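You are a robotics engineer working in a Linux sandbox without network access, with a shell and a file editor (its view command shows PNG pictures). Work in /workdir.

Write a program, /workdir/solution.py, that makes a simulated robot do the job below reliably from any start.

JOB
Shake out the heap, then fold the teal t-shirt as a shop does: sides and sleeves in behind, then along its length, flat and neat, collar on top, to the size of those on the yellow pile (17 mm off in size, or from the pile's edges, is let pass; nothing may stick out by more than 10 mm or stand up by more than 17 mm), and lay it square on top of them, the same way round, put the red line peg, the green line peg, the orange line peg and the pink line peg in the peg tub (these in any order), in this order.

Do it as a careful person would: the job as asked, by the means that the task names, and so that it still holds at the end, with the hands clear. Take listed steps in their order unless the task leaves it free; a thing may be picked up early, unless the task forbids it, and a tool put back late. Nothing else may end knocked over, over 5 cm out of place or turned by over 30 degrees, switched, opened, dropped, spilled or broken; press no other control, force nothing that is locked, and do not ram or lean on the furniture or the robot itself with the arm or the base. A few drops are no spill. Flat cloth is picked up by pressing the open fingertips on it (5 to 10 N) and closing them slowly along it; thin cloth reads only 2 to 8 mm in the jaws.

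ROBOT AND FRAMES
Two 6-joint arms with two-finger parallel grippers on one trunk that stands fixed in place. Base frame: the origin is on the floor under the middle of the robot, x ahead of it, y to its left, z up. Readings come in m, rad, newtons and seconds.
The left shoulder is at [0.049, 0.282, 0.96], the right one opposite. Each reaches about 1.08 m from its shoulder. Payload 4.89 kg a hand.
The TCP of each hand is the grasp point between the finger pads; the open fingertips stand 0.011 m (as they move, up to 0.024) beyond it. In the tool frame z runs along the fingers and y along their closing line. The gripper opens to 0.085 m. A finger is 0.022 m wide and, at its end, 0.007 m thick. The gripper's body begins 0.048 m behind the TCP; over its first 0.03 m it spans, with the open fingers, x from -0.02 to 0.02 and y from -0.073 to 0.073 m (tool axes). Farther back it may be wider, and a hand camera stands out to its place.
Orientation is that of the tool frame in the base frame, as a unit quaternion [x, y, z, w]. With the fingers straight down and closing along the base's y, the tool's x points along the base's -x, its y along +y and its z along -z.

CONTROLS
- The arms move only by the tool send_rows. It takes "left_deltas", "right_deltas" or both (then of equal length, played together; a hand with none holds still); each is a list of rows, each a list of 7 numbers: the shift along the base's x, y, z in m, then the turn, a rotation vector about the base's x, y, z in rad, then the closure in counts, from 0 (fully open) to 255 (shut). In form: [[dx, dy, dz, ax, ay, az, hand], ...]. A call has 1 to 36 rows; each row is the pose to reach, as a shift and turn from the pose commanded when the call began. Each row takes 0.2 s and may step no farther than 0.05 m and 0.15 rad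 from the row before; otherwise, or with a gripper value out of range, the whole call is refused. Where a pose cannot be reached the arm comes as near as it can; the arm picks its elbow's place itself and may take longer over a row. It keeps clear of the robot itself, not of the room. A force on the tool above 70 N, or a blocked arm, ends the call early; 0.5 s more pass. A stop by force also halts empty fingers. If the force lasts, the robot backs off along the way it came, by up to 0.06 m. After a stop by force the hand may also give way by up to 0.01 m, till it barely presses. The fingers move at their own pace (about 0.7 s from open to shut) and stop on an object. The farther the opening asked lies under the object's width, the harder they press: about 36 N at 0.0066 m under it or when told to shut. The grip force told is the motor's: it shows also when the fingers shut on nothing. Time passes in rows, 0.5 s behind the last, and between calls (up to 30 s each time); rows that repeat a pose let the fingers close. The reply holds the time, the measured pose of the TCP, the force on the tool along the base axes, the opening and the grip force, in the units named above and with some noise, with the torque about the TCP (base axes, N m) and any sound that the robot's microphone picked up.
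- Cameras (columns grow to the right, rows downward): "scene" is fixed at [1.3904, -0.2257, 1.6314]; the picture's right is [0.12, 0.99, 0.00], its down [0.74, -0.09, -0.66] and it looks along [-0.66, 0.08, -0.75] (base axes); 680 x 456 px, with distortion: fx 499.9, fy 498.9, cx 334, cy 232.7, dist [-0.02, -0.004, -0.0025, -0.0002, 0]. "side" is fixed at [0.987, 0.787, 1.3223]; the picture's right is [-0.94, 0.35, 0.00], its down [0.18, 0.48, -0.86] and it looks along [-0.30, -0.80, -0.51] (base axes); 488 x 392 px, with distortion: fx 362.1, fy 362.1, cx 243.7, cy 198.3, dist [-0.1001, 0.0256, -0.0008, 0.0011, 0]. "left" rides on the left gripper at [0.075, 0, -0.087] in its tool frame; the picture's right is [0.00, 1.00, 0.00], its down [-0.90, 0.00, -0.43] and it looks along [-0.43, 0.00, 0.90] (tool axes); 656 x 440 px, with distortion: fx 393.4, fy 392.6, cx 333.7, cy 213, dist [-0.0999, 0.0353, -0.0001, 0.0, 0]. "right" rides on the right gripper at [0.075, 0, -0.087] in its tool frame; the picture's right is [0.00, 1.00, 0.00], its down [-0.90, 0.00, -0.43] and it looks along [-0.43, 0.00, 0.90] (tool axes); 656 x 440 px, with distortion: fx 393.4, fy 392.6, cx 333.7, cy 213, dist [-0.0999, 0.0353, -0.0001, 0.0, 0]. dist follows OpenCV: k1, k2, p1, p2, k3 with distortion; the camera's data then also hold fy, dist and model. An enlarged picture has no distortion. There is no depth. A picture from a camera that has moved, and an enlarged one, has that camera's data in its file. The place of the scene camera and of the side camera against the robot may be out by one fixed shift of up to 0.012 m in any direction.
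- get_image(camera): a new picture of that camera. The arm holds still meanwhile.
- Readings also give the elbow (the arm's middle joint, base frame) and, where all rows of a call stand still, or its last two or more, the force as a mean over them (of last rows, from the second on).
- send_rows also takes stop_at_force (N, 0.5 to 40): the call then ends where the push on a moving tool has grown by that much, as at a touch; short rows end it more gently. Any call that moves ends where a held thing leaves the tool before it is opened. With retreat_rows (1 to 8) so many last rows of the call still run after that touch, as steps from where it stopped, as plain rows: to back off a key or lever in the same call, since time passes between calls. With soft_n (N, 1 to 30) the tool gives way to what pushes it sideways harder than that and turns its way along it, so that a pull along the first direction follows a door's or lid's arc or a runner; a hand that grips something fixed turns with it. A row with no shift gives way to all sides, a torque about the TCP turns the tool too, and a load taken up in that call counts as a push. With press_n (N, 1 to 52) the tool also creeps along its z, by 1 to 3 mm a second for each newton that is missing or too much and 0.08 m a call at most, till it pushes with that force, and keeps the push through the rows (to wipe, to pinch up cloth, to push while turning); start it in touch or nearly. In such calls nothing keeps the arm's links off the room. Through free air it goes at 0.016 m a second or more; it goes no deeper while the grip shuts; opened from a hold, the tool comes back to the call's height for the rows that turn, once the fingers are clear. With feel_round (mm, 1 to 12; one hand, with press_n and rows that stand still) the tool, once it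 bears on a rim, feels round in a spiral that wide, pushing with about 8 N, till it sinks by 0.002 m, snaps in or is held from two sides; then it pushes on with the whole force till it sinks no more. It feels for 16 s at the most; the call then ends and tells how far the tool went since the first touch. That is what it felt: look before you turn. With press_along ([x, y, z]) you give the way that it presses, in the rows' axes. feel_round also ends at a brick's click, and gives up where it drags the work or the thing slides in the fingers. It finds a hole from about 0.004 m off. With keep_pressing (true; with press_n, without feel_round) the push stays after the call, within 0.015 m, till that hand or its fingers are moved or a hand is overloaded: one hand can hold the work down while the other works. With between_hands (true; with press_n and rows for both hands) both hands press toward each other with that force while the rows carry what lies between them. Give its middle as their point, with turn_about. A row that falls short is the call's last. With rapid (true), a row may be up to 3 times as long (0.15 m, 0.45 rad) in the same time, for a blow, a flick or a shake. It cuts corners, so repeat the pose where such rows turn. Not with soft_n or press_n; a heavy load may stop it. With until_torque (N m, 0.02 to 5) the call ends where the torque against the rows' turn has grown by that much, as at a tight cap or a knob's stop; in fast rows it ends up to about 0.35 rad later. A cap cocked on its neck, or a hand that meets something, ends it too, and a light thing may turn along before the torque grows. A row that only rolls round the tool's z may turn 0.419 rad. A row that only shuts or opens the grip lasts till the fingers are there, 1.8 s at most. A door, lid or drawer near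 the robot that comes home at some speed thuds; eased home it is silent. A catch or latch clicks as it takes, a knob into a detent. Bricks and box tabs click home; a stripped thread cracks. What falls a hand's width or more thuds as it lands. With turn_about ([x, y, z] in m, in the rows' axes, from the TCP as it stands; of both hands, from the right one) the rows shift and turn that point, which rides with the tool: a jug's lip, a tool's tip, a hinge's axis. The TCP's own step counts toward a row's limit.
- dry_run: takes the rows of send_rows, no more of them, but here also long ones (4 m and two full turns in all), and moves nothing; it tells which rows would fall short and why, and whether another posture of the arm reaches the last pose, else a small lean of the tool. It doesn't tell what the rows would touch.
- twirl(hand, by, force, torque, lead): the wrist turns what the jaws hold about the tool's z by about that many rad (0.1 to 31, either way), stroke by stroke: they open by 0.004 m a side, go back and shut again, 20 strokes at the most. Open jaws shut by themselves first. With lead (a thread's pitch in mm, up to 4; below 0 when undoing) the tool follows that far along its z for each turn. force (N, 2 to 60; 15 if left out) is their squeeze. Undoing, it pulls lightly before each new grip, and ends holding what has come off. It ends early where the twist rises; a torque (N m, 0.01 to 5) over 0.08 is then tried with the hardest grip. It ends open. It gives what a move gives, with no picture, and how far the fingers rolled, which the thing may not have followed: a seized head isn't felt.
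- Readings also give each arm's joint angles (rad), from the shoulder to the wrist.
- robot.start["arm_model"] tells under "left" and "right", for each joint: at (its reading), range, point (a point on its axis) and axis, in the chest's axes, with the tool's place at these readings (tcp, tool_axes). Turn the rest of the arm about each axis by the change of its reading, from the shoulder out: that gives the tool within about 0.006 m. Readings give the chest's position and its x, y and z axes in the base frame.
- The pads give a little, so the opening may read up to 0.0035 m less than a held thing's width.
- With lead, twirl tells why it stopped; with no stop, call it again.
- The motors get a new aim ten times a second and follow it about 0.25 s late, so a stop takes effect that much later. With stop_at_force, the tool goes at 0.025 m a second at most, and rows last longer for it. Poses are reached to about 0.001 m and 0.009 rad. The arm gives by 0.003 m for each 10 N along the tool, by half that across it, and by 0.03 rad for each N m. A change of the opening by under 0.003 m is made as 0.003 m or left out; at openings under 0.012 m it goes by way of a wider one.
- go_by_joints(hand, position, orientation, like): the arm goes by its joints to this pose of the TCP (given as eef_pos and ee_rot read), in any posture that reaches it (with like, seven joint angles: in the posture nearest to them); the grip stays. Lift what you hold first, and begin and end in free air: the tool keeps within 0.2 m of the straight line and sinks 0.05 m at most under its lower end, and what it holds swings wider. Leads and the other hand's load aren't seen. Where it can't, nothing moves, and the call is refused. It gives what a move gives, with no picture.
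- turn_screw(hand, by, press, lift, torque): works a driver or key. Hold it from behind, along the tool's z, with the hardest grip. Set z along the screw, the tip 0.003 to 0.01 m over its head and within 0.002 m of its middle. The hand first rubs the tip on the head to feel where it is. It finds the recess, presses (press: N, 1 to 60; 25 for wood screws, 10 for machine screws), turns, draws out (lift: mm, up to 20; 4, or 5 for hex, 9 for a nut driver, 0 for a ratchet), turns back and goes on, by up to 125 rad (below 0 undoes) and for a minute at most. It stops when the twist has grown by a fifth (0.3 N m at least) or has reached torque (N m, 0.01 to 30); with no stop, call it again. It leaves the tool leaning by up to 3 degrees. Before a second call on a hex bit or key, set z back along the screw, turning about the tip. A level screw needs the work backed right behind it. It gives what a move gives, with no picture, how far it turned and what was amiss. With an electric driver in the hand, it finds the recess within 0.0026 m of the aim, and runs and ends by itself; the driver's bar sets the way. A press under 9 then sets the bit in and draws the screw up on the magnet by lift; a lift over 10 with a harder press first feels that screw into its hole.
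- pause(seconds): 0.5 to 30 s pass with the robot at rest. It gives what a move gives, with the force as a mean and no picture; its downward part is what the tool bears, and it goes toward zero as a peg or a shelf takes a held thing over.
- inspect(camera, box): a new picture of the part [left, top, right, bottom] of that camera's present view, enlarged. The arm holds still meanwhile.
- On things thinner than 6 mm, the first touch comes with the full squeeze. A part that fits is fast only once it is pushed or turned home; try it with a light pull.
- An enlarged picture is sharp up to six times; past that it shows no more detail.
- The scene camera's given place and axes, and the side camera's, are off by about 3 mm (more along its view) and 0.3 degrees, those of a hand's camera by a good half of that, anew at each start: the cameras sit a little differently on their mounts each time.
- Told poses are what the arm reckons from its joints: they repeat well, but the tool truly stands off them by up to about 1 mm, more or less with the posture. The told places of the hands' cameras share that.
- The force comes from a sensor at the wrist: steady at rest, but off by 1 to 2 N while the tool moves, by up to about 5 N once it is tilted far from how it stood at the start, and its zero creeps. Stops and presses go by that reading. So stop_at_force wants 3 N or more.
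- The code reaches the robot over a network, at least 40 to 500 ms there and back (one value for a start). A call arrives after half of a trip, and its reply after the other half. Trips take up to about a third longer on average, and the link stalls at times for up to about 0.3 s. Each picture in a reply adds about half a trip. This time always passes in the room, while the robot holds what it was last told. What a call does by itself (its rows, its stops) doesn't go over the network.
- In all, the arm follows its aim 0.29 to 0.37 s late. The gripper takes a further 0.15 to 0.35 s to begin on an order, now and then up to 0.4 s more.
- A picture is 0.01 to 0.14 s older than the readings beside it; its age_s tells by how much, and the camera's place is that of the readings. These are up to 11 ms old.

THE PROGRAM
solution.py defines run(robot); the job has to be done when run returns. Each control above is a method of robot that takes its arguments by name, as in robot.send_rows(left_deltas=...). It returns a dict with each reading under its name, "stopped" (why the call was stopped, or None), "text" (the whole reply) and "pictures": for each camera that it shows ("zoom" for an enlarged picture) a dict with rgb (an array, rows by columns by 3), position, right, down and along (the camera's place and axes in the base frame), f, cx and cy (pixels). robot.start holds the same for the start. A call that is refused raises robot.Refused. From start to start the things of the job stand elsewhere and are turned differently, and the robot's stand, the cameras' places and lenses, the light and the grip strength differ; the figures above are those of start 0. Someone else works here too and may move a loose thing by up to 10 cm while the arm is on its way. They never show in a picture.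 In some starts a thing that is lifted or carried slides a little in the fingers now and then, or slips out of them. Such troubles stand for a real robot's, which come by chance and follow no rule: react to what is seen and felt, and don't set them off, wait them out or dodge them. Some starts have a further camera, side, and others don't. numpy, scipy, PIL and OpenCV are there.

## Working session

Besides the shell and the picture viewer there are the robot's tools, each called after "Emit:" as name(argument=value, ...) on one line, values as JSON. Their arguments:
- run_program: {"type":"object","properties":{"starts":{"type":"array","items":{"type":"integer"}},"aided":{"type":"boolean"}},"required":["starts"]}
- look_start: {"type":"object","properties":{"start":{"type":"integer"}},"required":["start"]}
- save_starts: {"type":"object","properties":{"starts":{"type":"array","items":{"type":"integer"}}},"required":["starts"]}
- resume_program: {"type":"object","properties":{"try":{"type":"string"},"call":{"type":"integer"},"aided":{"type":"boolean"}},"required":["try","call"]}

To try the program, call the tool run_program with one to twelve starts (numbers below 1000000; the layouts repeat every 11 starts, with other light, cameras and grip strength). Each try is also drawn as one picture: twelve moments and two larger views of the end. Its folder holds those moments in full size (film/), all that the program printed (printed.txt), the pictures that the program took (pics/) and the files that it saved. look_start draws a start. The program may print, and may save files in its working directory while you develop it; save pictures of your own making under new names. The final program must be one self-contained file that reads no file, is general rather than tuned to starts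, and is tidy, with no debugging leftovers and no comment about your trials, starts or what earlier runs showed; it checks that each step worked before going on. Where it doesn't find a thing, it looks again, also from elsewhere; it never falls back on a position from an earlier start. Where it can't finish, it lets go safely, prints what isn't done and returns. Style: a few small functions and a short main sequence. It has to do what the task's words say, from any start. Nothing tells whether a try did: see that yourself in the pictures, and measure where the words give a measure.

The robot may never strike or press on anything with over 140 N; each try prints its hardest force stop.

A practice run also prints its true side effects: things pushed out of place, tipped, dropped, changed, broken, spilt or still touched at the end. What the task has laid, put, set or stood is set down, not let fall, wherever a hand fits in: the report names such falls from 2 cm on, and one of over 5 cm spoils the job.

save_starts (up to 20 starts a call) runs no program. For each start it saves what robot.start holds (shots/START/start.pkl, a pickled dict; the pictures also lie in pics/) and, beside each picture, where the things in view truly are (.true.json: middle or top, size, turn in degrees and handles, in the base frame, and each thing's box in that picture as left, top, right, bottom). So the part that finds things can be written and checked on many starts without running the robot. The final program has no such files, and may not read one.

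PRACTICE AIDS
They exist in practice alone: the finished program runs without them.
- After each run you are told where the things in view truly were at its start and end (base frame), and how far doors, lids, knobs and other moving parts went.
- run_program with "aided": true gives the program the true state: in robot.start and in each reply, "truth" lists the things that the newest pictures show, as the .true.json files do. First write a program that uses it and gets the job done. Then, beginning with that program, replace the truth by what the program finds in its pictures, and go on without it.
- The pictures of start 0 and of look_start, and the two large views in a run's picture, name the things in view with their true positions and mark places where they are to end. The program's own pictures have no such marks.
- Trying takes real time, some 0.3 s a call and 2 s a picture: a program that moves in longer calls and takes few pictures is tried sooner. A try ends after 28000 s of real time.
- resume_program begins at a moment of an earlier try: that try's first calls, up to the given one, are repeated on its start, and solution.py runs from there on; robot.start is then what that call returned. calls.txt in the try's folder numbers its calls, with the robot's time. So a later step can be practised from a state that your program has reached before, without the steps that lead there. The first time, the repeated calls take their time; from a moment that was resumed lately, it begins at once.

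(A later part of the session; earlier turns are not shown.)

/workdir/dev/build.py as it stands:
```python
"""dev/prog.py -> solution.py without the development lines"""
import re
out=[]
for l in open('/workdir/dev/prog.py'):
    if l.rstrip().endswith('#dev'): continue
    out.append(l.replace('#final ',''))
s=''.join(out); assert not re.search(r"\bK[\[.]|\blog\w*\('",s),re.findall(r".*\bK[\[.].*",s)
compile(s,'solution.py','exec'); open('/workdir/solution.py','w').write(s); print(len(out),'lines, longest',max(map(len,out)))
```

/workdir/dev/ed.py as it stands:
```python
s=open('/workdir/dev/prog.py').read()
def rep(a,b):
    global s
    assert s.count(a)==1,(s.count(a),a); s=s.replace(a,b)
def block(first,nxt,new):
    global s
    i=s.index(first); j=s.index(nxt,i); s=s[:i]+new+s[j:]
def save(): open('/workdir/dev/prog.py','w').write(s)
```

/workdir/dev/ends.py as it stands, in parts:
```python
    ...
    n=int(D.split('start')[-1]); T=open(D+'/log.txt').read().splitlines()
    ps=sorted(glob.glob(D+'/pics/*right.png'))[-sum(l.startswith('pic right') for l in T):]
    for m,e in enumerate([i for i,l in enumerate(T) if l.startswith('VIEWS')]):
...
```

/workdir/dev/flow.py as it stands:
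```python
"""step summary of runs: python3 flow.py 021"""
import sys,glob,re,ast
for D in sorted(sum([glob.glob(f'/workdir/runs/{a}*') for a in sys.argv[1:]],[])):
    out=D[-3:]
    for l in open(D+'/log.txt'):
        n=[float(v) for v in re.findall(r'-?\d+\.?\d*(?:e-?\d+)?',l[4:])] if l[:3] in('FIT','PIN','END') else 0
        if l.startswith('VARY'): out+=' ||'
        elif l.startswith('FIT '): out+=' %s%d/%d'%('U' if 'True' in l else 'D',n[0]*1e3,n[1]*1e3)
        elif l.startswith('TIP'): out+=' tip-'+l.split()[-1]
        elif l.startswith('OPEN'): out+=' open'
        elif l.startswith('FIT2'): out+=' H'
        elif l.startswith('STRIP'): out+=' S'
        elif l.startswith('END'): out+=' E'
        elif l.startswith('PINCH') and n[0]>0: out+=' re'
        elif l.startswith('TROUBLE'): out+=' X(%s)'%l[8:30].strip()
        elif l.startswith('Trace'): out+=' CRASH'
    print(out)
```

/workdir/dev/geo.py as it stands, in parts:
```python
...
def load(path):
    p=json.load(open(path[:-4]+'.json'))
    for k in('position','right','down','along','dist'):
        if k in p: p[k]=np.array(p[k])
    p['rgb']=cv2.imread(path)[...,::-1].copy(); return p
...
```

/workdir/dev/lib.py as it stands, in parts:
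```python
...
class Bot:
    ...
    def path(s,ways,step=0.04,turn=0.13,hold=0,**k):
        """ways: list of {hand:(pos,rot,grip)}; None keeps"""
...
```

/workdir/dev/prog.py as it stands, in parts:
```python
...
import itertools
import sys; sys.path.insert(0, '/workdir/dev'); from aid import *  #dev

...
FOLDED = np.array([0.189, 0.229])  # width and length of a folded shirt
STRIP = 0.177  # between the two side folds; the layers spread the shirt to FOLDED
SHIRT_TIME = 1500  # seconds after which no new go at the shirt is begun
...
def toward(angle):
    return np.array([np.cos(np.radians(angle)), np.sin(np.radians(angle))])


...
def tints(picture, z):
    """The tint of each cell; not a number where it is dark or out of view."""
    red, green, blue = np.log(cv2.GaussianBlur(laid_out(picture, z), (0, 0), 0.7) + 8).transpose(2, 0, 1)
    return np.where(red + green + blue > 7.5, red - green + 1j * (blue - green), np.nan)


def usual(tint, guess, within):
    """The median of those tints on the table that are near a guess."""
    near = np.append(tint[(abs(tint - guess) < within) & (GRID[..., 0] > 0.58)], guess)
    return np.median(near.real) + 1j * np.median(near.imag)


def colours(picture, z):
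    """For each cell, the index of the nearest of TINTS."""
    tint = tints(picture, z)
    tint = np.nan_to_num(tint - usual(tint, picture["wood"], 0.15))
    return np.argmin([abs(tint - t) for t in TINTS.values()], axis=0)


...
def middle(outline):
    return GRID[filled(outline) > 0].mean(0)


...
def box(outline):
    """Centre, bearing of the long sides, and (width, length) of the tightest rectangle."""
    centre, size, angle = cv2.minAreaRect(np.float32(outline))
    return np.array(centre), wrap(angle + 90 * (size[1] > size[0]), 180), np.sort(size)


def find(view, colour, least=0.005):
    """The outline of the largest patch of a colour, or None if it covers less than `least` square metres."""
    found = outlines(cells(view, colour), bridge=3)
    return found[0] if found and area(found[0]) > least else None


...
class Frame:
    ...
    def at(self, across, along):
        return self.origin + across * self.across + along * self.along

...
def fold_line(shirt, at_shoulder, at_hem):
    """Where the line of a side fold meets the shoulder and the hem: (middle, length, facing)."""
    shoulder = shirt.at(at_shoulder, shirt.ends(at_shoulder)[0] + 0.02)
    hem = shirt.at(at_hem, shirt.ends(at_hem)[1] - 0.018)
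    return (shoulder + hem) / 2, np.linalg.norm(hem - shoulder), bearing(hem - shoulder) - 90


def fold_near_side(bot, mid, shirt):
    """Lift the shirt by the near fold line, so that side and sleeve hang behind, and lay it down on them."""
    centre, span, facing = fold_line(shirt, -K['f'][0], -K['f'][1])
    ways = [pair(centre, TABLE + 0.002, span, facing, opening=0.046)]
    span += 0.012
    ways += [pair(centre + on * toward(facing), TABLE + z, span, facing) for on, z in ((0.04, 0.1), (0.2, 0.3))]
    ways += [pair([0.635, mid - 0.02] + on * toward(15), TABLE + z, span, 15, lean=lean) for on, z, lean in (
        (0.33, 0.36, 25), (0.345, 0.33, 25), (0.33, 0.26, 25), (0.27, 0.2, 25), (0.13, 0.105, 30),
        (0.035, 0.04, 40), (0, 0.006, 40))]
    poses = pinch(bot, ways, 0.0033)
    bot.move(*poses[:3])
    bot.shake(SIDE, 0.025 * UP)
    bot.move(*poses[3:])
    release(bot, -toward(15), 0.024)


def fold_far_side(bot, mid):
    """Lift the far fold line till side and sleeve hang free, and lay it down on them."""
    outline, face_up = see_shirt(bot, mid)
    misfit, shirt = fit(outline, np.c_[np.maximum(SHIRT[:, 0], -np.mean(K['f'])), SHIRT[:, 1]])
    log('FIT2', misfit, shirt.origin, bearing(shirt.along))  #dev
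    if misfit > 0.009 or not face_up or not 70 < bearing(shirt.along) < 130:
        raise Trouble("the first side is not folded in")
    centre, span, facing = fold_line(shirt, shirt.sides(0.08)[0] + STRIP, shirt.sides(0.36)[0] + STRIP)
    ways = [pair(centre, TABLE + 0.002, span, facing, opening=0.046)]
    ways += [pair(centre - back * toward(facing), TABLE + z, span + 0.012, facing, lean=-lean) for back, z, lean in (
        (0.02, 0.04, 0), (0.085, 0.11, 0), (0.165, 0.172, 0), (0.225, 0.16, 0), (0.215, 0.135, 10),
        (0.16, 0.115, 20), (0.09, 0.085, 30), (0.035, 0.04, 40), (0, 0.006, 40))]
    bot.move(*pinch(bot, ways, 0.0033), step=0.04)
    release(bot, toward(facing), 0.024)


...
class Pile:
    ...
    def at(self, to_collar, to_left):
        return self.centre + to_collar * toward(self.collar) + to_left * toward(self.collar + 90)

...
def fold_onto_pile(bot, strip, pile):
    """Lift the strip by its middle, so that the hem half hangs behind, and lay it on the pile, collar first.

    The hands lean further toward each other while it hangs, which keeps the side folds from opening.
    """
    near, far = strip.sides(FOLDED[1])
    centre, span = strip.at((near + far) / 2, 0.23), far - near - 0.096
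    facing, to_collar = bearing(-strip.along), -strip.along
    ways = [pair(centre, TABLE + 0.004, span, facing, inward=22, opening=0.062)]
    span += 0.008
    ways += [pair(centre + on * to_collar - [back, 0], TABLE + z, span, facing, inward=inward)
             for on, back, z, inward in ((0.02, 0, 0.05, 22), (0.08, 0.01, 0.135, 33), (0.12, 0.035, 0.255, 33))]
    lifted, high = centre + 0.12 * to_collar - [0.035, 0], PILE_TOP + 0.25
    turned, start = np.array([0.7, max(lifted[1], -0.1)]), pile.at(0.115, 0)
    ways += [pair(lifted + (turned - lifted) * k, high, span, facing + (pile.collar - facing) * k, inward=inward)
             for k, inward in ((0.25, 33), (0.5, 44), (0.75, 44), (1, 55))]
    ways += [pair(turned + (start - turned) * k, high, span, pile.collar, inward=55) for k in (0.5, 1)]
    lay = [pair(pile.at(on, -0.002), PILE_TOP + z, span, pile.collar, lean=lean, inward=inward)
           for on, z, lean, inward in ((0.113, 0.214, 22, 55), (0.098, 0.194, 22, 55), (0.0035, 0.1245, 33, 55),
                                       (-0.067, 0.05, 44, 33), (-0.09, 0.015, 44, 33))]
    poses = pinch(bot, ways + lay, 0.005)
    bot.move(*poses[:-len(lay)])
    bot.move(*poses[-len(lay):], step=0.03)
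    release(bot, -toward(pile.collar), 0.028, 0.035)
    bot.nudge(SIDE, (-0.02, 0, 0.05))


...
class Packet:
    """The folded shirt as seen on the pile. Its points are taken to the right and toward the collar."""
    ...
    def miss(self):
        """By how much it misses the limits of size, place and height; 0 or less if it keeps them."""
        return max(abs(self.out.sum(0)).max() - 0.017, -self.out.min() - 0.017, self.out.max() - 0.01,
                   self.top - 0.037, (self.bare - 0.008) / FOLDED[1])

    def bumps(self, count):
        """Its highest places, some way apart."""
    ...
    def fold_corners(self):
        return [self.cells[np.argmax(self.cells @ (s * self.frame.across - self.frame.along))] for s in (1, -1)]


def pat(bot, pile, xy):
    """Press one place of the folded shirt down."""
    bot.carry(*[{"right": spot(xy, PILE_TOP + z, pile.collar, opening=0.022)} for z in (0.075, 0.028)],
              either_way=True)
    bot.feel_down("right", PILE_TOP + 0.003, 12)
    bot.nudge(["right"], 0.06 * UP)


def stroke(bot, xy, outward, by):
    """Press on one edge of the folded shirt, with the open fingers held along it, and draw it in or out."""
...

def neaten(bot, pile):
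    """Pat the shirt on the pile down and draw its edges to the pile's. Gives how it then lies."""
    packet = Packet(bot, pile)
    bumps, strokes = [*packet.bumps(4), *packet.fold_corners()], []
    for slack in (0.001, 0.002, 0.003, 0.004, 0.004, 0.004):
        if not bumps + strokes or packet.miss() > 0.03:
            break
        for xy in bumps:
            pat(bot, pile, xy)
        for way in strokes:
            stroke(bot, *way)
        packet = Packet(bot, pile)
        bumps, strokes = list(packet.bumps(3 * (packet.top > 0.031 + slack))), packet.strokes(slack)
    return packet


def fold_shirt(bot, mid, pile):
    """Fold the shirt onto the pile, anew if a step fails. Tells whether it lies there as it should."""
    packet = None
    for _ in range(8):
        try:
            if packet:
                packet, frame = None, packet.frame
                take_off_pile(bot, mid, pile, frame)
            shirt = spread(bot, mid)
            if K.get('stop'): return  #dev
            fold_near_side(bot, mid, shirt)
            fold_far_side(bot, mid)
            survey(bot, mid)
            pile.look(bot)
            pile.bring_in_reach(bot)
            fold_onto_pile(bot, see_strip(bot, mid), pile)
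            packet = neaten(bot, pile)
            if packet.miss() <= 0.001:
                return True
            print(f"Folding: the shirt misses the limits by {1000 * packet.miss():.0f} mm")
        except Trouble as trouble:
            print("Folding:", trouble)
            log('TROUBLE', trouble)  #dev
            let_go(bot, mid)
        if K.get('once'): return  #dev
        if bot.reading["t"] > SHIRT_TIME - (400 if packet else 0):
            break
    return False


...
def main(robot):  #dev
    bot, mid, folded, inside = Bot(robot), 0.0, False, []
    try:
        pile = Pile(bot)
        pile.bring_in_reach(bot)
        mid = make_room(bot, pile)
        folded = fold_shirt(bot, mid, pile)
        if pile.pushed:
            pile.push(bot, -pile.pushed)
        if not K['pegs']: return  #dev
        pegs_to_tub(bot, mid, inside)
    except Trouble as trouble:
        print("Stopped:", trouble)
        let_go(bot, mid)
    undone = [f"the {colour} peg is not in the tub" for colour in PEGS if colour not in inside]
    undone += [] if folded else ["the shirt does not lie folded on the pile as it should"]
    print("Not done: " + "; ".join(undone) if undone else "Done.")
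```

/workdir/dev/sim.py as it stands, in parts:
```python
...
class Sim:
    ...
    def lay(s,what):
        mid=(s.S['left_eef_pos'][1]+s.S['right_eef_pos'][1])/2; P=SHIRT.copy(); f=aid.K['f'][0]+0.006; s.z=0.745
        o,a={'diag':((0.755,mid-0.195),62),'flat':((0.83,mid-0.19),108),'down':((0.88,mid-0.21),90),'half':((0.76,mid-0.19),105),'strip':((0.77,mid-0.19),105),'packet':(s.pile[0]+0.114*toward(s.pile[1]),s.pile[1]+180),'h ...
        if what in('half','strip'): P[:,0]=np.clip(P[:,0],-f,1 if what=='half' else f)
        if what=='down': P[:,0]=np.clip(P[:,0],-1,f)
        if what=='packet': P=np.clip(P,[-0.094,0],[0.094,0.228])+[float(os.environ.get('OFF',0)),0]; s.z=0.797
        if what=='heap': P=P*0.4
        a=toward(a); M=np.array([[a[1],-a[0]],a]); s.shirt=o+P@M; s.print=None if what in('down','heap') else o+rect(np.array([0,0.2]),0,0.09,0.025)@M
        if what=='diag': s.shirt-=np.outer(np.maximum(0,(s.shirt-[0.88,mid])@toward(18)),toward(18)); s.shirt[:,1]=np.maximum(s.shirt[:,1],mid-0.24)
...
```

View /workdir/v/a.png

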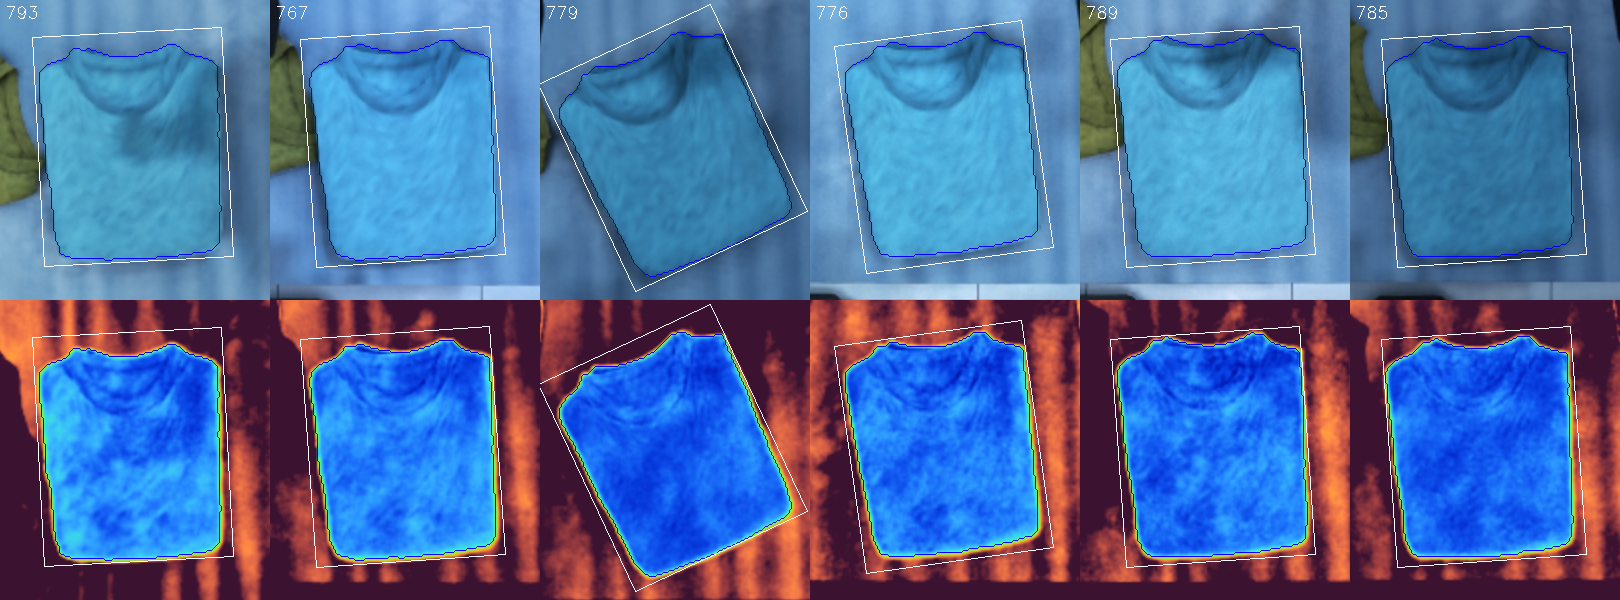

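```bash
cd /workdir; cat > /tmp/t/pl2.py <<'E'
import sys,glob,re,ast,numpy as np,cv2; sys.path.insert(0,'/workdir/dev')
from geo import *; import prog as P
R=[]
for D in sorted(glob.glob('/workdir/runs/02[1-5]_*')):
    T=open(D+'/log.txt').read().splitlines(); idx=[i for i,l in enumerate(T) if l.startswith('PILE')]
    i=idx[-1] if 'VIEWS' not in ''.join(T[:idx[-1]]) else idx[0]; k=sum(l.startswith('pic right') for l in T[:i]); N=sum(l.startswith('pic right') for l in T)
    ps=sorted(glob.glob(D+'/pics/*right.png'))[-N:]; p=load(ps[k-2]); p0=load(ps[0])
    for q in(p,p0): q['rgb']=q['rgb'][...,::-1] if 'rgb' in q else None
    p['wood']=P.usual(P.tints(p0,P.TABLE),P.WOOD,0.7)
    Y=sorted([t for t in ast.literal_eval([l for l in T[:i] if l.startswith('pic right')][-1].split(' ',2)[2]) if 'yellow' in t['name']],key=lambda t:-t['centre'][2])[0]
    o=P.find(P.colours(p,P.PILE_TOP-0.006),'yellow')
    if o is None: print(D,'none'); continue
    c,ax,sz=P.box(o); a=Y['yaw']+90; M=np.array([P.toward(a),P.toward(a+90)]); G=np.array(Y['centre'][:2])
    R.append([*(M@(c-G)*1e3),*(M@(P.middle(o)-G)*1e3),ax-a,*sz*1e3])
R=np.array(R); print(len(R),R.mean(0).round(1),R.std(0).round(1),R.min(0).round(1),R.max(0).round(1),sep='\n')
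E
grep -n "def load" -A8 dev/geo.py; python3 /tmp/t/pl2.py
```

```text
22:def load(path):
23-    p=json.load(open(path[:-4]+'.json'))
24-    for k in('position','right','down','along','dist'):
25-        if k in p: p[k]=np.array(p[k])
26-    p['rgb']=cv2.imread(path)[...,::-1].copy(); return p
27-def top(path,z=0.745,box=(0.5,1.1,-0.3,0.4),res=0.001,g=True,step=0.05):
28-    p=load(path) if isinstance(path,str) else path
29-    im=ortho(p,z,*box,res)
30-    if g:
60
[106.6 164.6 108.  166.1 -76.  211.1 363.5]
[100.3 132.1 106.7 139.9  32.4 170.3 412.6]
[ -55.  -145.9  -56.4 -136.4 -115.    95.7  177.5]
[ 283.5  359.3  283.5  455.6   93.6  718.  1598. ]
```

```bash
cd /workdir; sed -i "/for q in(p,p0)/d" /tmp/t/pl2.py; python3 /tmp/t/pl2.py
```

```text
60
[ -1.7   0.8  -2.9  -0.8  -1.2 183.2 218.8]
[1.9 1.4 1.8 1.2 0.8 1.2 1.7]
[ -6.3  -2.   -7.1  -3.1  -2.6 180.3 213.4]
[  1.8   4.1   0.5   1.9   0.6 186.  221.9]
```

```bash
cd /workdir; cat > /tmp/t/e8.py <<'E'
exec(open('/workdir/dev/ed.py').read())
rep("STRIP = 0.177  #","STRIP = 0.184  #")
rep("fold_line(shirt, -K['f'][0], -K['f'][1])","fold_line(shirt, -STRIP / 2, -STRIP / 2)")
rep("-np.mean(K['f'])","-STRIP / 2")
rep("strip.at((near + far) / 2, 0.23)","strip.at((near + far) / 2, 0.228)")
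rep("((0.113, 0.214, 22, 55), (0.098, 0.194, 22, 55), (0.0035, 0.1245, 33, 55),","((0.113, 0.212, 22, 55), (0.098, 0.192, 22, 55), (0.004, 0.123, 33, 55),")
rep("(-0.067, 0.05, 44, 33), (-0.09, 0.015, 44, 33))]","(-0.066, 0.05, 44, 33), (-0.089, 0.015, 44, 33))]")
block('def neaten(','def fold_shirt(','''def neaten(bot, pile):
    """Pat the shirt on the pile down and draw its edges to the pile's, in turn. Gives how it then lies."""
    packet, strokes, ruffled = Packet(bot, pile), [], True
    for slack in (0.002, 0.002, 0.003, 0.003, 0.004, 0.004, 0.005):
        pats = [*packet.bumps(4), *packet.fold_corners()] if ruffled else []
        pats = pats or list(packet.bumps(3 * (packet.top > 0.029 + slack)))
        if not pats + strokes or packet.miss() > 0.03:
            break
        for xy in pats:
            pat(bot, pile, xy)
        for way in strokes:
            stroke(bot, *way)
        packet, ruffled = Packet(bot, pile), bool(strokes)
        strokes = packet.strokes(slack)
    return packet


''')
rep('''    bot, mid, folded, inside = Bot''','''    global STRIP; STRIP = K['strip']  #dev
    bot, mid, folded, inside = Bot''')
save()
E
python3 /tmp/t/e8.py
cat > dev/knobs.py <<'E'
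BASE=dict(looks=7,pegs=1,once=1)
def vary(n):
    i=n-800
    return dict(strip=[0.183,0.188][i%2])
E
sed -i "s/f=aid.K\['f'\]\[0\]+0.006/f=prog.STRIP\/2/" dev/sim.py; python3 dev/build.py; cd /tmp/t; rm -f log.txt; SCRIPT=diag,flat,half,strip,packet OFF=0.009 python3 /workdir/dev/sim.py 803 807; grep -E '^(UNR|CLO|Tra|TRO|=====T|END|TUB)' log.txt | cut -c1-170 | head -50; cd /workdir; cp dev/prog.py solution.py
```

```text
1061 lines, longest 121
Done.
Done.
END [189. 230.] right far left near [-9.  1.  9.  0.] top 32 bare 20
END [189. 230.] right far left near [-9.  1.  9.  0.] top 32 bare 20
END [189. 230.] right far left near [-9.  1.  9.  0.] top 32 bare 20
END [189. 230.] right far left near [-9.  1.  9.  0.] top 32 bare 20
END [189. 230.] right far left near [-9.  1.  9.  0.] top 32 bare 20
END [189. 230.] right far left near [-9.  1.  9.  0.] top 32 bare 20
END [189. 230.] right far left near [-9.  1.  9.  0.] top 32 bare 20
END [189. 230.] right far left near [-9.  1.  9.  0.] top 32 bare 20
TUB [0.90499997 0.25      ] -90.0 [0.10600001 0.12800001]
TUB [0.90499997 0.25      ] -90.0 [0.10600001 0.12800001]
TUB [0.90499997 0.25      ] -90.0 [0.10600001 0.12800001]
TUB [0.90499997 0.25      ] -90.0 [0.10600001 0.12800001]
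=====T 511 7 [] (array([ 0.71816963, -0.51692642]), np.float64(-5.157223701477051))
END [189. 229.] right far left near [-9.  0.  9. -0.] top 32 bare 18
END [189. 229.] right far left near [-9.  0.  9. -0.] top 32 bare 18
END [189. 229.] right far left near [-9.  0.  9. -0.] top 32 bare 18
END [189. 229.] right far left near [-9.  0.  9. -0.] top 32 bare 18
END [189. 229.] right far left near [-9.  0.  9. -0.] top 32 bare 18
END [189. 229.] right far left near [-9.  0.  9. -0.] top 32 bare 18
END [189. 229.] right far left near [-9.  0.  9. -0.] top 32 bare 18
END [189. 229.] right far left near [-9.  0.  9. -0.] top 32 bare 18
TUB [0.85300004 0.55599999] -90.0 [0.10600001 0.12799999]
TUB [0.85300004 0.55599999] -90.0 [0.10600001 0.12799999]
TUB [0.85300004 0.55599999] -90.0 [0.10600001 0.12799999]
TUB [0.85300004 0.55599999] -90.0 [0.10600001 0.12799999]
=====T 507 6 [] (array([ 0.7 , -0.21]), 4.0)
```

Emit:
run_program(starts=[800,801,802,803,804,805,806,807,808,809,810,811], aided=true)

```text
start 800: the program ran to its end; ended at 450 s after 203 calls; force stops 0; side effects: none; picture: runs/026_start800/film.png
truly, at the start (base frame, m): teal t-shirt middle [0.993, -0.476, 0.772], its own corners (two of the hem, then the upper outer ends) [[0.992, -0.556, 0.741], [0.989, -0.483, 0.741], [1.095, -0.434, 0.741], [0.912, -0.526, 0.741]], the middle of its top edge [1.021, -0.394, 0.745], 20% lying open; red line peg middle [0.746, 0.395, 0.753], turned 61.0 degrees; tub top [0.905, 0.3, 0.752], turned -90.0 degrees; green line peg middle [0.765, 0.127, 0.748], turned -71.0 degrees; orange line peg middle [0.652, 0.326, 0.748], turned -8.0 degrees; pink line peg middle [0.717, 0.278, 0.756], turned -116.0 degrees; folded yellow t-shirt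 middle [0.702, -0.345, 0.771], turned -86.0 degrees; folded yellow t-shirt middle [0.709, -0.35, 0.75], turned -88.0 degrees; cream laundry board middle [0.83, 0.3, 0.744], turned -90.0 degrees
truly, at the end (base frame, m): teal t-shirt middle [0.69, -0.342, 0.794], its own corners (two of the hem, then the upper outer ends) [[0.776, -0.32, 0.785], [0.794, -0.388, 0.786], [0.728, -0.334, 0.792], [0.716, -0.392, 0.8]], the middle of its top edge [0.792, -0.329, 0.783], 27% lying open; red line peg middle [0.924, 0.299, 0.776], turned -178.0 degrees; tub top [0.905, 0.3, 0.752], turned -90.0 degrees; green line peg middle [0.909, 0.324, 0.76], turned -86.0 degrees; orange line peg middle [0.911, 0.278, 0.76], turned 85.0 degrees; pink line peg middle [0.891, 0.303, 0.776], turned 0.0 degrees
Done.

start 801: the program ran to its end; ended at 332 s after 186 calls; force stops 0; side effects: none; picture: runs/026_start801/film.png
truly, at the start (base frame, m): teal t-shirt middle [0.951, -0.343, 0.772], its own corners (two of the hem, then the upper outer ends) [[0.97, -0.42, 0.741], [0.949, -0.35, 0.741], [1.04, -0.277, 0.741], [0.885, -0.41, 0.741]], the middle of its top edge [0.959, -0.256, 0.745], 21% lying open; red line peg middle [0.829, 0.361, 0.756], turned 171.0 degrees; tub top [0.93, 0.37, 0.752], turned -85.0 degrees; green line peg middle [0.773, 0.189, 0.748], turned -137.0 degrees; orange line peg middle [0.794, 0.439, 0.756], turned 175.0 degrees; pink line peg middle [0.717, 0.322, 0.756], turned -51.0 degrees; folded yellow t-shirt middle [0.717, -0.303, 0.771], turned -65.0 degrees; cream laundry board middle [0.855, 0.363, 0.744], turned -85.0 degrees; folded yellow t-shirt middle [0.725, -0.306, 0.75], turned -68.0 degrees; peg tub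 middle [0.93, 0.37, 0.77], turned -85.0 degrees
truly, at the end (base frame, m): teal t-shirt middle [0.704, -0.303, 0.794], its own corners (two of the hem, then the upper outer ends) [[0.75, -0.254, 0.783], [0.81, -0.313, 0.784], [0.737, -0.282, 0.791], [0.768, -0.324, 0.8]], the middle of its top edge [0.8, -0.255, 0.783], 29% lying open; red line peg middle [0.95, 0.376, 0.776], turned 8.0 degrees; tub top [0.93, 0.37, 0.752], turned -85.0 degrees; green line peg middle [0.934, 0.391, 0.76], turned -81.0 degrees; orange line peg middle [0.914, 0.373, 0.776], turned 2.0 degrees; pink line peg middle [0.936, 0.348, 0.76], turned -86.0 degrees
Done.

start 802: the program ran to its end; ended at 379 s after 203 calls; force stops 0; side effects: none; picture: runs/026_start802/film.png
truly, at the start (base frame, m): teal t-shirt middle [0.968, -0.463, 0.772], its own corners (two of the hem, then the upper outer ends) [[0.984, -0.541, 0.741], [0.966, -0.471, 0.741], [1.059, -0.4, 0.741], [0.9, -0.529, 0.741]], the middle of its top edge [0.979, -0.377, 0.745], 21% lying open; red line peg middle [0.79, 0.29, 0.756], turned -10.0 degrees; tub top [0.905, 0.25, 0.752], turned -90.0 degrees; green line peg middle [0.804, 0.104, 0.748], turned 61.0 degrees; orange line peg middle [0.705, 0.343, 0.753], turned 54.0 degrees; pink line peg middle [0.687, 0.195, 0.756], turned -58.0 degrees; folded yellow t-shirt middle [0.691, -0.411, 0.771], turned -89.0 degrees; folded yellow t-shirt middle [0.697, -0.417, 0.75], turned -91.0 degrees; cream laundry board middle [0.83, 0.25, 0.744], turned -90.0 degrees
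truly, at the end (base frame, m): teal t-shirt middle [0.682, -0.409, 0.794], its own corners (two of the hem, then the upper outer ends) [[0.753, -0.379, 0.786], [0.781, -0.455, 0.791], [0.712, -0.378, 0.797], [0.72, -0.435, 0.796]], the middle of its top edge [0.793, -0.409, 0.783], 28% lying open; red line peg middle [0.927, 0.253, 0.776], turned 175.0 degrees; tub top [0.905, 0.25, 0.752], turned -90.0 degrees; green line peg middle [0.906, 0.274, 0.76], turned 86.0 degrees; orange line peg middle [0.889, 0.253, 0.776], turned 1.0 degrees; pink line peg middle [0.907, 0.228, 0.76], turned -86.0 degrees
Done.

start 803: the program ran to its end; ended at 686 s after 343 calls; force stops 0; side effects: none; picture: runs/026_start803/film.png
truly, at the start (base frame, m): teal t-shirt middle [0.958, -0.439, 0.772], its own corners (two of the hem, then the upper outer ends) [[0.941, -0.516, 0.741], [0.953, -0.444, 0.741], [1.066, -0.417, 0.741], [0.87, -0.471, 0.741]], the middle of its top edge [1.002, -0.364, 0.745], 21% lying open; red line peg middle [0.74, 0.374, 0.748], turned 36.0 degrees; tub top [0.905, 0.25, 0.752], turned -90.0 degrees; green line peg middle [0.788, 0.231, 0.756], turned -141.0 degrees; orange line peg middle [0.669, 0.309, 0.753], turned 90.0 degrees; pink line peg middle [0.728, 0.21, 0.756], turned -15.0 degrees; folded yellow t-shirt middle [0.718, -0.517, 0.771], turned -95.0 degrees; folded yellow t-shirt middle [0.724, -0.523, 0.75], turned -97.0 degrees; cream laundry board middle [0.83, 0.25, 0.744], turned -90.0 degrees; peg tub middle [0.905, 0.25, 0.77], turned -90.0 degrees
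truly, at the end (base frame, m): teal t-shirt middle [0.694, -0.513, 0.792], its own corners (two of the hem, then the upper outer ends) [[0.768, -0.505, 0.789], [0.782, -0.572, 0.787], [0.742, -0.52, 0.796], [0.749, -0.532, 0.79]], the middle of its top edge [0.807, -0.528, 0.783], 31% lying open; red line peg middle [0.89, 0.253, 0.776], turned -3.0 degrees; tub top [0.905, 0.25, 0.752], turned -90.0 degrees; green line peg middle [0.928, 0.251, 0.776], turned 176.0 degrees; orange line peg middle [0.909, 0.274, 0.76], turned 88.0 degrees; pink line peg middle [0.906, 0.229, 0.76], turned -90.0 degrees
Folding: the shirt misses the limits by 1 mm
Not done: the shirt does not lie folded on the pile as it should

start 804: the program ran to its end; ended at 384 s after 203 calls; force stops 0; side effects: none; picture: runs/026_start804/film.png
truly, at the start (base frame, m): teal t-shirt middle [1.018, -0.317, 0.772], its own corners (two of the hem, then the upper outer ends) [[1.038, -0.394, 0.741], [1.016, -0.324, 0.741], [1.105, -0.249, 0.741], [0.954, -0.386, 0.741]], the middle of its top edge [1.024, -0.23, 0.745], 20% lying open; red line peg middle [0.79, 0.49, 0.756], turned -10.0 degrees; tub top [0.905, 0.45, 0.752], turned -90.0 degrees; green line peg middle [0.744, 0.275, 0.748], turned 145.0 degrees; orange line peg middle [0.727, 0.538, 0.754], turned 42.0 degrees; pink line peg middle [0.728, 0.41, 0.756], turned -15.0 degrees; folded yellow t-shirt middle [0.746, -0.199, 0.771], turned -87.0 degrees; cream laundry board middle [0.83, 0.45, 0.744], turned -90.0 degrees; folded yellow t-shirt middle [0.752, -0.204, 0.75], turned -89.0 degrees; peg tub middle [0.905, 0.45, 0.77], turned -90.0 degrees
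truly, at the end (base frame, m): teal t-shirt middle [0.734, -0.193, 0.794], its own corners (two of the hem, then the upper outer ends) [[0.784, -0.167, 0.783], [0.833, -0.212, 0.788], [0.766, -0.152, 0.801], [0.788, -0.238, 0.797]], the middle of its top edge [0.842, -0.183, 0.783], 27% lying open; red line peg middle [0.922, 0.451, 0.776], turned -4.0 degrees; tub top [0.905, 0.45, 0.752], turned -90.0 degrees; green line peg middle [0.907, 0.473, 0.76], turned 94.0 degrees; orange line peg middle [0.904, 0.428, 0.76], turned 88.0 degrees; pink line peg middle [0.886, 0.45, 0.776], turned 2.0 degrees
Done.

start 805: the program ran to its end; ended at 497 s after 278 calls; force stops 0; side effects: none; picture: runs/026_start805/film.png
truly, at the start (base frame, m): teal t-shirt middle [1.022, -0.39, 0.772], its own corners (two of the hem, then the upper outer ends) [[1.033, -0.468, 0.741], [1.019, -0.397, 0.741], [1.117, -0.333, 0.741], [0.95, -0.45, 0.741]], the middle of its top edge [1.039, -0.304, 0.745], 20% lying open; red line peg middle [0.822, 0.401, 0.756], turned 86.0 degrees; tub top [0.937, 0.379, 0.752], turned -92.0 degrees; green line peg middle [0.758, 0.207, 0.748], turned 7.0 degrees; orange line peg middle [0.647, 0.364, 0.748], turned 156.0 degrees; pink line peg middle [0.759, 0.345, 0.756], turned -17.0 degrees; folded yellow t-shirt middle [0.72, -0.287, 0.771], turned -102.0 degrees; cream laundry board middle [0.862, 0.381, 0.744], turned -92.0 degrees; folded yellow t-shirt middle [0.724, -0.293, 0.75], turned -105.0 degrees; peg tub middle [0.937, 0.379, 0.77], turned -92.0 degrees
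truly, at the end (base frame, m): teal t-shirt middle [0.711, -0.282, 0.793], its own corners (two of the hem, then the upper outer ends) [[0.793, -0.271, 0.785], [0.796, -0.368, 0.791], [0.743, -0.275, 0.802], [0.764, -0.318, 0.79]], the middle of its top edge [0.812, -0.31, 0.783], 29% lying open; red line peg middle [0.957, 0.376, 0.776], turned 176.0 degrees; tub top [0.937, 0.379, 0.752], turned -92.0 degrees; green line peg middle [0.941, 0.402, 0.76], turned 92.0 degrees; orange line peg middle [0.941, 0.358, 0.76], turned 94.0 degrees; pink line peg middle [0.921, 0.378, 0.776], turned 5.0 degrees
Done.

start 806: the program ran to its end; ended at 348 s after 203 calls; force stops 0; side effects: none; picture: runs/026_start806/film.png
truly, at the start (base frame, m): teal t-shirt middle [0.959, -0.361, 0.772], its own corners (two of the hem, then the upper outer ends) [[0.984, -0.437, 0.741], [0.957, -0.369, 0.741], [1.042, -0.289, 0.741], [0.899, -0.434, 0.741]], the middle of its top edge [0.96, -0.275, 0.745], 20% lying open; red line peg middle [0.793, 0.418, 0.756], turned -10.0 degrees; tub top [0.908, 0.378, 0.752], turned -90.0 degrees; green line peg middle [0.798, 0.191, 0.748], turned 156.0 degrees; orange line peg middle [0.734, 0.474, 0.753], turned 23.0 degrees; pink line peg middle [0.722, 0.289, 0.754], turned -2.0 degrees; folded yellow t-shirt middle [0.726, -0.279, 0.771], turned -103.0 degrees; folded yellow t-shirt middle [0.731, -0.286, 0.75], turned -106.0 degrees; cream laundry board middle [0.833, 0.378, 0.744], turned -90.0 degrees
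truly, at the end (base frame, m): teal t-shirt middle [0.716, -0.28, 0.794], its own corners (two of the hem, then the upper outer ends) [[0.797, -0.274, 0.785], [0.801, -0.358, 0.789], [0.749, -0.272, 0.792], [0.733, -0.326, 0.797]], the middle of its top edge [0.819, -0.297, 0.784], 27% lying open; red line peg middle [0.935, 0.38, 0.776], turned 2.0 degrees; tub top [0.913, 0.379, 0.752], turned -88.0 degrees; green line peg middle [0.915, 0.401, 0.76], turned 93.0 degrees; orange line peg middle [0.899, 0.375, 0.776], turned 177.0 degrees; pink line peg middle [0.916, 0.353, 0.76], turned 88.0 degrees
Done.

start 807: the program ran to its end; ended at 324 s after 151 calls; force stops 0; side effects: none; picture: runs/026_start807/film.png
truly, at the start (base frame, m): teal t-shirt middle [0.982, -0.281, 0.772], its own corners (two of the hem, then the upper outer ends) [[1.006, -0.357, 0.741], [0.98, -0.289, 0.741], [1.065, -0.209, 0.741], [0.921, -0.354, 0.741]], the middle of its top edge [0.983, -0.195, 0.745], 20% lying open; red line peg middle [0.779, 0.445, 0.756], turned -127.0 degrees; tub top [0.853, 0.556, 0.75], turned 173.0 degrees; green line peg middle [0.795, 0.302, 0.748], turned 169.0 degrees; orange line peg middle [0.676, 0.499, 0.753], turned 161.0 degrees; pink line peg middle [0.698, 0.407, 0.756], turned 13.0 degrees; cream laundry board middle [0.83, 0.45, 0.744], turned -90.0 degrees; peg tub middle [0.853, 0.558, 0.768], turned 173.0 degrees; folded yellow t-shirt middle [0.7, -0.21, 0.771], turned -86.0 degrees; folded yellow t-shirt middle [0.707, -0.215, 0.75], turned -89.0 degrees
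truly, at the end (base frame, m): teal t-shirt middle [0.797, 0.123, 0.749], its own corners (two of the hem, then the upper outer ends) [[0.677, -0.039, 0.742], [0.951, -0.083, 0.761], [0.837, 0.228, 0.764], [0.688, 0.303, 0.744]], the middle of its top edge [0.729, 0.27, 0.746], 51% lying open; red line peg middle [0.779, 0.445, 0.756], turned -127.0 degrees; tub top [0.853, 0.556, 0.75], turned 173.0 degrees; green line peg middle [0.6, 0.574, 0.748], turned 86.0 degrees; orange line peg middle [0.676, 0.499, 0.753], turned 161.0 degrees; pink line peg middle [0.698, 0.407, 0.756], turned 13.0 degrees
FAIL SystemError('enough looks')

start 808: the program ran to its end; ended at 344 s after 165 calls; force stops 0; side effects: none; picture: runs/026_start808/film.png
truly, at the start (base frame, m): teal t-shirt middle [0.988, -0.285, 0.772], its own corners (two of the hem, then the upper outer ends) [[0.991, -0.364, 0.741], [0.984, -0.292, 0.741], [1.087, -0.237, 0.741], [0.91, -0.339, 0.741]], the middle of its top edge [1.011, -0.201, 0.745], 21% lying open; red line peg middle [0.743, 0.583, 0.748], turned 4.0 degrees; tub top [0.862, 0.557, 0.75], turned -92.0 degrees; green line peg middle [0.79, 0.41, 0.756], turned 10.0 degrees; orange line peg middle [0.693, 0.575, 0.748], turned -176.0 degrees; pink line peg middle [0.707, 0.431, 0.756], turned -145.0 degrees; cream laundry board middle [0.83, 0.45, 0.744], turned -90.0 degrees; folded yellow t-shirt middle [0.699, -0.179, 0.771], turned -96.0 degrees; peg tub middle [0.862, 0.559, 0.768], turned -92.0 degrees
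truly, at the end (base frame, m): teal t-shirt middle [0.796, 0.15, 0.747], its own corners (two of the hem, then the upper outer ends) [[0.78, 0.36, 0.742], [0.632, 0.123, 0.748], [0.933, -0.06, 0.745], [0.642, 0.235, 0.749]], the middle of its top edge [0.773, 0.015, 0.75], 54% lying open; red line peg middle [0.881, 0.559, 0.774], turned 3.0 degrees; tub top [0.862, 0.557, 0.75], turned -92.0 degrees; green line peg middle [0.864, 0.58, 0.756], turned 95.0 degrees; orange line peg middle [0.844, 0.557, 0.774], turned 178.0 degrees; pink line peg middle [0.865, 0.535, 0.76], turned -90.0 degrees
Folding: a hand fell short
Not done: the shirt does not lie folded on the pile as it should

start 809: the program ran to its end; ended at 466 s after 278 calls; force stops 0; side effects: none; picture: runs/026_start809/film.png
truly, at the start (base frame, m): teal t-shirt middle [0.965, -0.367, 0.772], its own corners (two of the hem, then the upper outer ends) [[0.995, -0.441, 0.741], [0.964, -0.375, 0.741], [1.043, -0.289, 0.741], [0.91, -0.444, 0.741]], the middle of its top edge [0.96, -0.281, 0.745], 20% lying open; red line peg middle [0.857, 0.489, 0.748], turned 74.0 degrees; tub top [0.905, 0.35, 0.752], turned -90.0 degrees; green line peg middle [0.807, 0.325, 0.756], turned 175.0 degrees; orange line peg middle [0.743, 0.479, 0.748], turned 9.0 degrees; pink line peg middle [0.707, 0.3, 0.756], turned 1.0 degrees; folded yellow t-shirt middle [0.706, -0.416, 0.771], turned -82.0 degrees; folded yellow t-shirt middle [0.713, -0.421, 0.75], turned -85.0 degrees
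truly, at the end (base frame, m): teal t-shirt middle [0.702, -0.417, 0.794], its own corners (two of the hem, then the upper outer ends) [[0.78, -0.396, 0.79], [0.798, -0.424, 0.79], [0.724, -0.385, 0.801], [0.75, -0.413, 0.798]], the middle of its top edge [0.819, -0.426, 0.786], 29% lying open; red line peg middle [0.925, 0.352, 0.776], turned 178.0 degrees; tub top [0.905, 0.35, 0.752], turned -90.0 degrees; green line peg middle [0.889, 0.349, 0.776], turned 176.0 degrees; orange line peg middle [0.913, 0.329, 0.76], turned -92.0 degrees; pink line peg middle [0.905, 0.373, 0.76], turned 91.0 degrees
Done.

start 810: the program ran to its end; ended at 395 s after 231 calls; force stops 0; side effects: none; picture: runs/026_start810/film.png
truly, at the start (base frame, m): teal t-shirt middle [1.012, -0.407, 0.772], its own corners (two of the hem, then the upper outer ends) [[1.028, -0.485, 0.741], [1.01, -0.415, 0.741], [1.103, -0.344, 0.741], [0.944, -0.473, 0.741]], the middle of its top edge [1.023, -0.321, 0.745], 21% lying open; red line peg middle [0.814, 0.381, 0.756], turned -156.0 degrees; tub top [0.93, 0.379, 0.752], turned -91.0 degrees; green line peg middle [0.763, 0.222, 0.748], turned -127.0 degrees; orange line peg middle [0.643, 0.384, 0.748], turned -91.0 degrees; pink line peg middle [0.753, 0.342, 0.756], turned -16.0 degrees; folded yellow t-shirt middle [0.72, -0.38, 0.771], turned -84.0 degrees; folded yellow t-shirt middle [0.726, -0.384, 0.75], turned -86.0 degrees
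truly, at the end (base frame, m): teal t-shirt middle [0.71, -0.379, 0.793], its own corners (two of the hem, then the upper outer ends) [[0.784, -0.34, 0.784], [0.782, -0.381, 0.784], [0.739, -0.379, 0.792], [0.76, -0.4, 0.805]], the middle of its top edge [0.822, -0.375, 0.783], 28% lying open; red line peg middle [0.951, 0.38, 0.776], turned 1.0 degrees; tub top [0.93, 0.379, 0.752], turned -91.0 degrees; green line peg middle [0.932, 0.359, 0.76], turned -90.0 degrees; orange line peg middle [0.935, 0.402, 0.76], turned -91.0 degrees; pink line peg middle [0.914, 0.378, 0.776], turned 4.0 degrees
Done.

start 811: the program ran to its end; ended at 408 s after 245 calls; force stops 0; side effects: none; picture: runs/026_start811/film.png
truly, at the start (base frame, m): teal t-shirt middle [0.993, -0.476, 0.772], its own corners (two of the hem, then the upper outer ends) [[0.992, -0.556, 0.741], [0.989, -0.483, 0.741], [1.095, -0.434, 0.741], [0.912, -0.526, 0.741]], the middle of its top edge [1.021, -0.394, 0.745], 20% lying open; red line peg middle [0.746, 0.395, 0.753], turned 61.0 degrees; tub top [0.905, 0.3, 0.752], turned -90.0 degrees; green line peg middle [0.765, 0.127, 0.748], turned -71.0 degrees; orange line peg middle [0.652, 0.326, 0.748], turned -8.0 degrees; pink line peg middle [0.717, 0.278, 0.756], turned -116.0 degrees; folded yellow t-shirt middle [0.702, -0.345, 0.771], turned -86.0 degrees; folded yellow t-shirt middle [0.709, -0.35, 0.75], turned -88.0 degrees
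truly, at the end (base frame, m): teal t-shirt middle [0.693, -0.34, 0.793], its own corners (two of the hem, then the upper outer ends) [[0.768, -0.311, 0.79], [0.797, -0.358, 0.791], [0.737, -0.325, 0.793], [0.751, -0.367, 0.8]], the middle of its top edge [0.806, -0.334, 0.783], 28% lying open; red line peg middle [0.924, 0.299, 0.776], turned 178.0 degrees; tub top [0.905, 0.3, 0.752], turned -90.0 degrees; green line peg middle [0.911, 0.322, 0.76], turned -90.0 degrees; orange line peg middle [0.912, 0.278, 0.76], turned -95.0 degrees; pink line peg middle [0.89, 0.297, 0.776], turned -180.0 degrees
Done.
```

```bash
cd /workdir; python3 dev/flow.py 026 | cut -c1-200; rm -f v/a.png; python3 dev/ends.py 026 | cut -c1-150 | awk '{split($1,a,"."); if (a[2]==0||a[2]==1) print; else last[a[1]]=$0} END{for(k in last) print last[k]}' | sort; cp v/a.png v/b.png; RES=0.0035 python3 dev/surv.py FIT all 10 '026_start80[378]'; for n in 803 805 809; do grep -E '^(END|STROKE)' runs/026_start$n/log.txt | sed -E 's/right far left near//; s/END//; s/\.//g; s/bare.*//; s/STROKE.*/s/' | tr -s ' ' | tr '\n' '|'; echo; done
```

```text
800 || D23/16 tip-f U8/3 U5/2 H S E E E
801 || D23/16 tip-f U7/2 U4/2 H S E E
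802 || D24/16 tip-f U9/4 U5/4 H re S E E E
803 || D23/16 tip-f U9/3 U4/3 H S E E E E E E E E
804 || D23/16 tip-f U8/3 U5/2 H S E E E
805 || D23/16 tip-f U8/3 U4/2 H S E E E E E E E E
806 || D24/16 tip-f U6/2 U6/3 H S E E
807 || D23/16 tip-f U11/5 U10/5 tip-s D16/12 tip-c U15/11 tip-f D18/11 tip-c D15/8 CRASH
808 || D23/16 tip-f U11/5 U8/4 tip-s D18/12 tip-c X(a hand fell short)
809 || D23/16 tip-f U8/3 U4/2 H S E E E E E E E E
810 || D23/16 tip-f U8/2 U6/2 H S E E E E E
811 || D23/16 tip-f U10/5 U4/3 H S E E E E E
800.0 180x222 far-8 near+1 left-1 right-8 w[178 174 173 163] h[29 41 44] top 47 strip 169 171 174 183 189 Y 76 67
800.1 179x226 far-4 near+1 left-1 right-9 w[176 175 176 168] h[24 29 32] top 33 strip 169 171 174 183 189 Y 76 67
800.2 181x227 far-3 near+1 left+1 right-9 w[179 178 178 172] h[26 29 32] top 31 strip 169 171 174 183 189 Y 76 67
801.0 192x229 far-5 near+5 left+6 right-3 w[179 179 187 187] h[26 36 39] top 42 strip 182 178 175 176 183 Y 7 62
801.1 192x230 far-4 near+5 left+7 right-4 w[178 180 190 190] h[21 26 30] top 32 strip 182 178 175 176 183 Y 7 62
802.0 184x221 far-8 near-1 left-4 right-2 w[178 176 179 170] h[30 42 50] top 49 strip 180 176 169 178 184 Y 76 67
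802.1 185x224 far-4 near-1 left-3 right-2 w[178 180 184 178] h[24 30 32] top 35 strip 180 176 169 178 184 Y 76 67
802.2 187x227 far-1 near-2 left-1 right-0 w[178 181 186 181] h[23 27 30] top 32 strip 180 176 169 178 184 Y 76 67
803.0 208x221 far-8 near-1 left+7 right+12 w[187 192 206 205] h[23 33 38] top 41 strip 181 183 187 189 194 Y 71 76
803.1 211x223 far-5 near-1 left+12 right+10 w[185 192 206 210] h[20 24 27] top 30 strip 181 183 187 189 194 Y 71 76
803.7 199x226 far-2 near-2 left+2 right+8 w[186 191 196 196] h[17 23 27] top 32 strip 181 183 187 189 194 Y 71 76
804.0 182x228 far-3 near+2 left-1 right-5 w[174 174 180 179] h[29 44 48] top 49 strip 177 176 167 175 175 Y 68 169
804.1 185x227 far-4 near+2 left+3 right-8 w[175 175 182 184] h[24 30 32] top 32 strip 177 176 167 175 175 Y 68 169
804.2 186x226 far-4 near+1 left+6 right-9 w[176 176 184 182] h[23 29 32] top 31 strip 177 176 167 175 175 Y 68 169
805.0 188x221 far-9 near+1 left-0 right-0 w[179 185 187 186] h[33 44 47] top 42 strip 184 179 175 178 182 Y 88 66
805.1 199x222 far-9 near+2 left+6 right+4 w[182 190 197 199] h[27 32 33] top 29 strip 184 179 175 178 182 Y 88 66
805.7 199x227 far-3 near+1 left+4 right+6 w[187 192 192 197] h[24 30 35] top 31 strip 184 179 175 178 182 Y 88 66
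806.0 188x221 far-5 near-3 left-6 right+6 w[180 181 187 185] h[27 33 36] top 38 strip 181 178 180 181 182 Y 76 76
806.1 188x222 far-4 near-3 left-5 right+4 w[181 184 188 185] h[23 27 29] top 32 strip 181 178 180 181 182 Y 76 76
809.0 197x222 far-5 near-2 left+4 right+3 w[188 190 192 196] h[23 33 36] top 40 strip 181 183 183 184 189 Y 69 63
809.1 198x223 far-3 near-3 left+4 right+4 w[187 191 197 197] h[18 24 26] top 32 strip 181 183 183 184 189 Y 69 63
809.7 190x227 far+3 near-5 left-1 right+2 w[186 186 182 188] h[18 27 32] top 36 strip 181 183 183 184 189 Y 69 63
810.0 185x220 far-8 near-2 left-1 right-3 w[182 184 184 176] h[27 41 45] top 46 strip 184 184 181 183 186 Y 8 77
810.1 190x226 far-2 near-2 left+2 right-2 w[185 185 188 184] h[23 29 35] top 36 strip 184 184 181 183 186 Y 8 77
810.4 191x228 far+2 near-3 left+2 right-0 w[185 186 191 186] h[21 27 32] top 33 strip 184 184 181 183 186 Y 8 77
811.0 187x227 far-3 near+1 left+3 right-5 w[178 179 185 180] h[24 36 39] top 43 strip 175 175 177 182 183 Y 77 77
811.1 190x230 far-2 near+3 left+7 right-6 w[178 178 186 185] h[21 29 32] top 33 strip 175 175 177 182 183 Y 77 77
811.4 186x230 far-1 near+2 left+4 right-8 w[178 180 184 184] h[21 27 32] top 32 strip 175 175 177 182 183 Y 77 77
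 [209 221] [12 -8 7 0] top 38 | [214 223] [10 -6 14 0] top 28 |s|s| [206 226] [ 7 -4 10 1] top 32 |s|s| [206 228] [ 7 -2 10 1] top 30 |s|s| [206 227] [ 7 -2 9 0] top 28 |s|s| [204 227] [10 -2 5 0] top 28 |s| [205 227] [ 7 -2 9 -0] top 28 |s| [205 226] [11 -3 4 -0] top 28 |
 [189 224] [ 2 -6 -2 0] top 46 | [199 224] [ 4 -6 6 1] top 34 | [200 224] [ 5 -6 7 1] top 30 |s| [198 224] [ 6 -5 3 0] top 32 | [202 226] [ 7 -4 6 1] top 28 |s| [201 226] [ 5 -4 8 0] top 30 | [204 227] [ 7 -2 9 -0] top 28 |s| [198 226] [ 7 -2 2 -0] top 36 |
 [202 221] [ 2 -4 11 -4] top 36 | [206 223] [ 5 -2 12 -4] top 26 |s| [199 225] [ 6 1 4 -5] top 32 |s| [202 224] [ 6 1 7 -6] top 30 | [205 226] [ 9 3 7 -6] top 24 |s|s| [197 226] [ 5 3 3 -6] top 32 | [204 226] [12 4 3 -7] top 26 |s| [196 224] [ 2 3 5 -8] top 32 |
```

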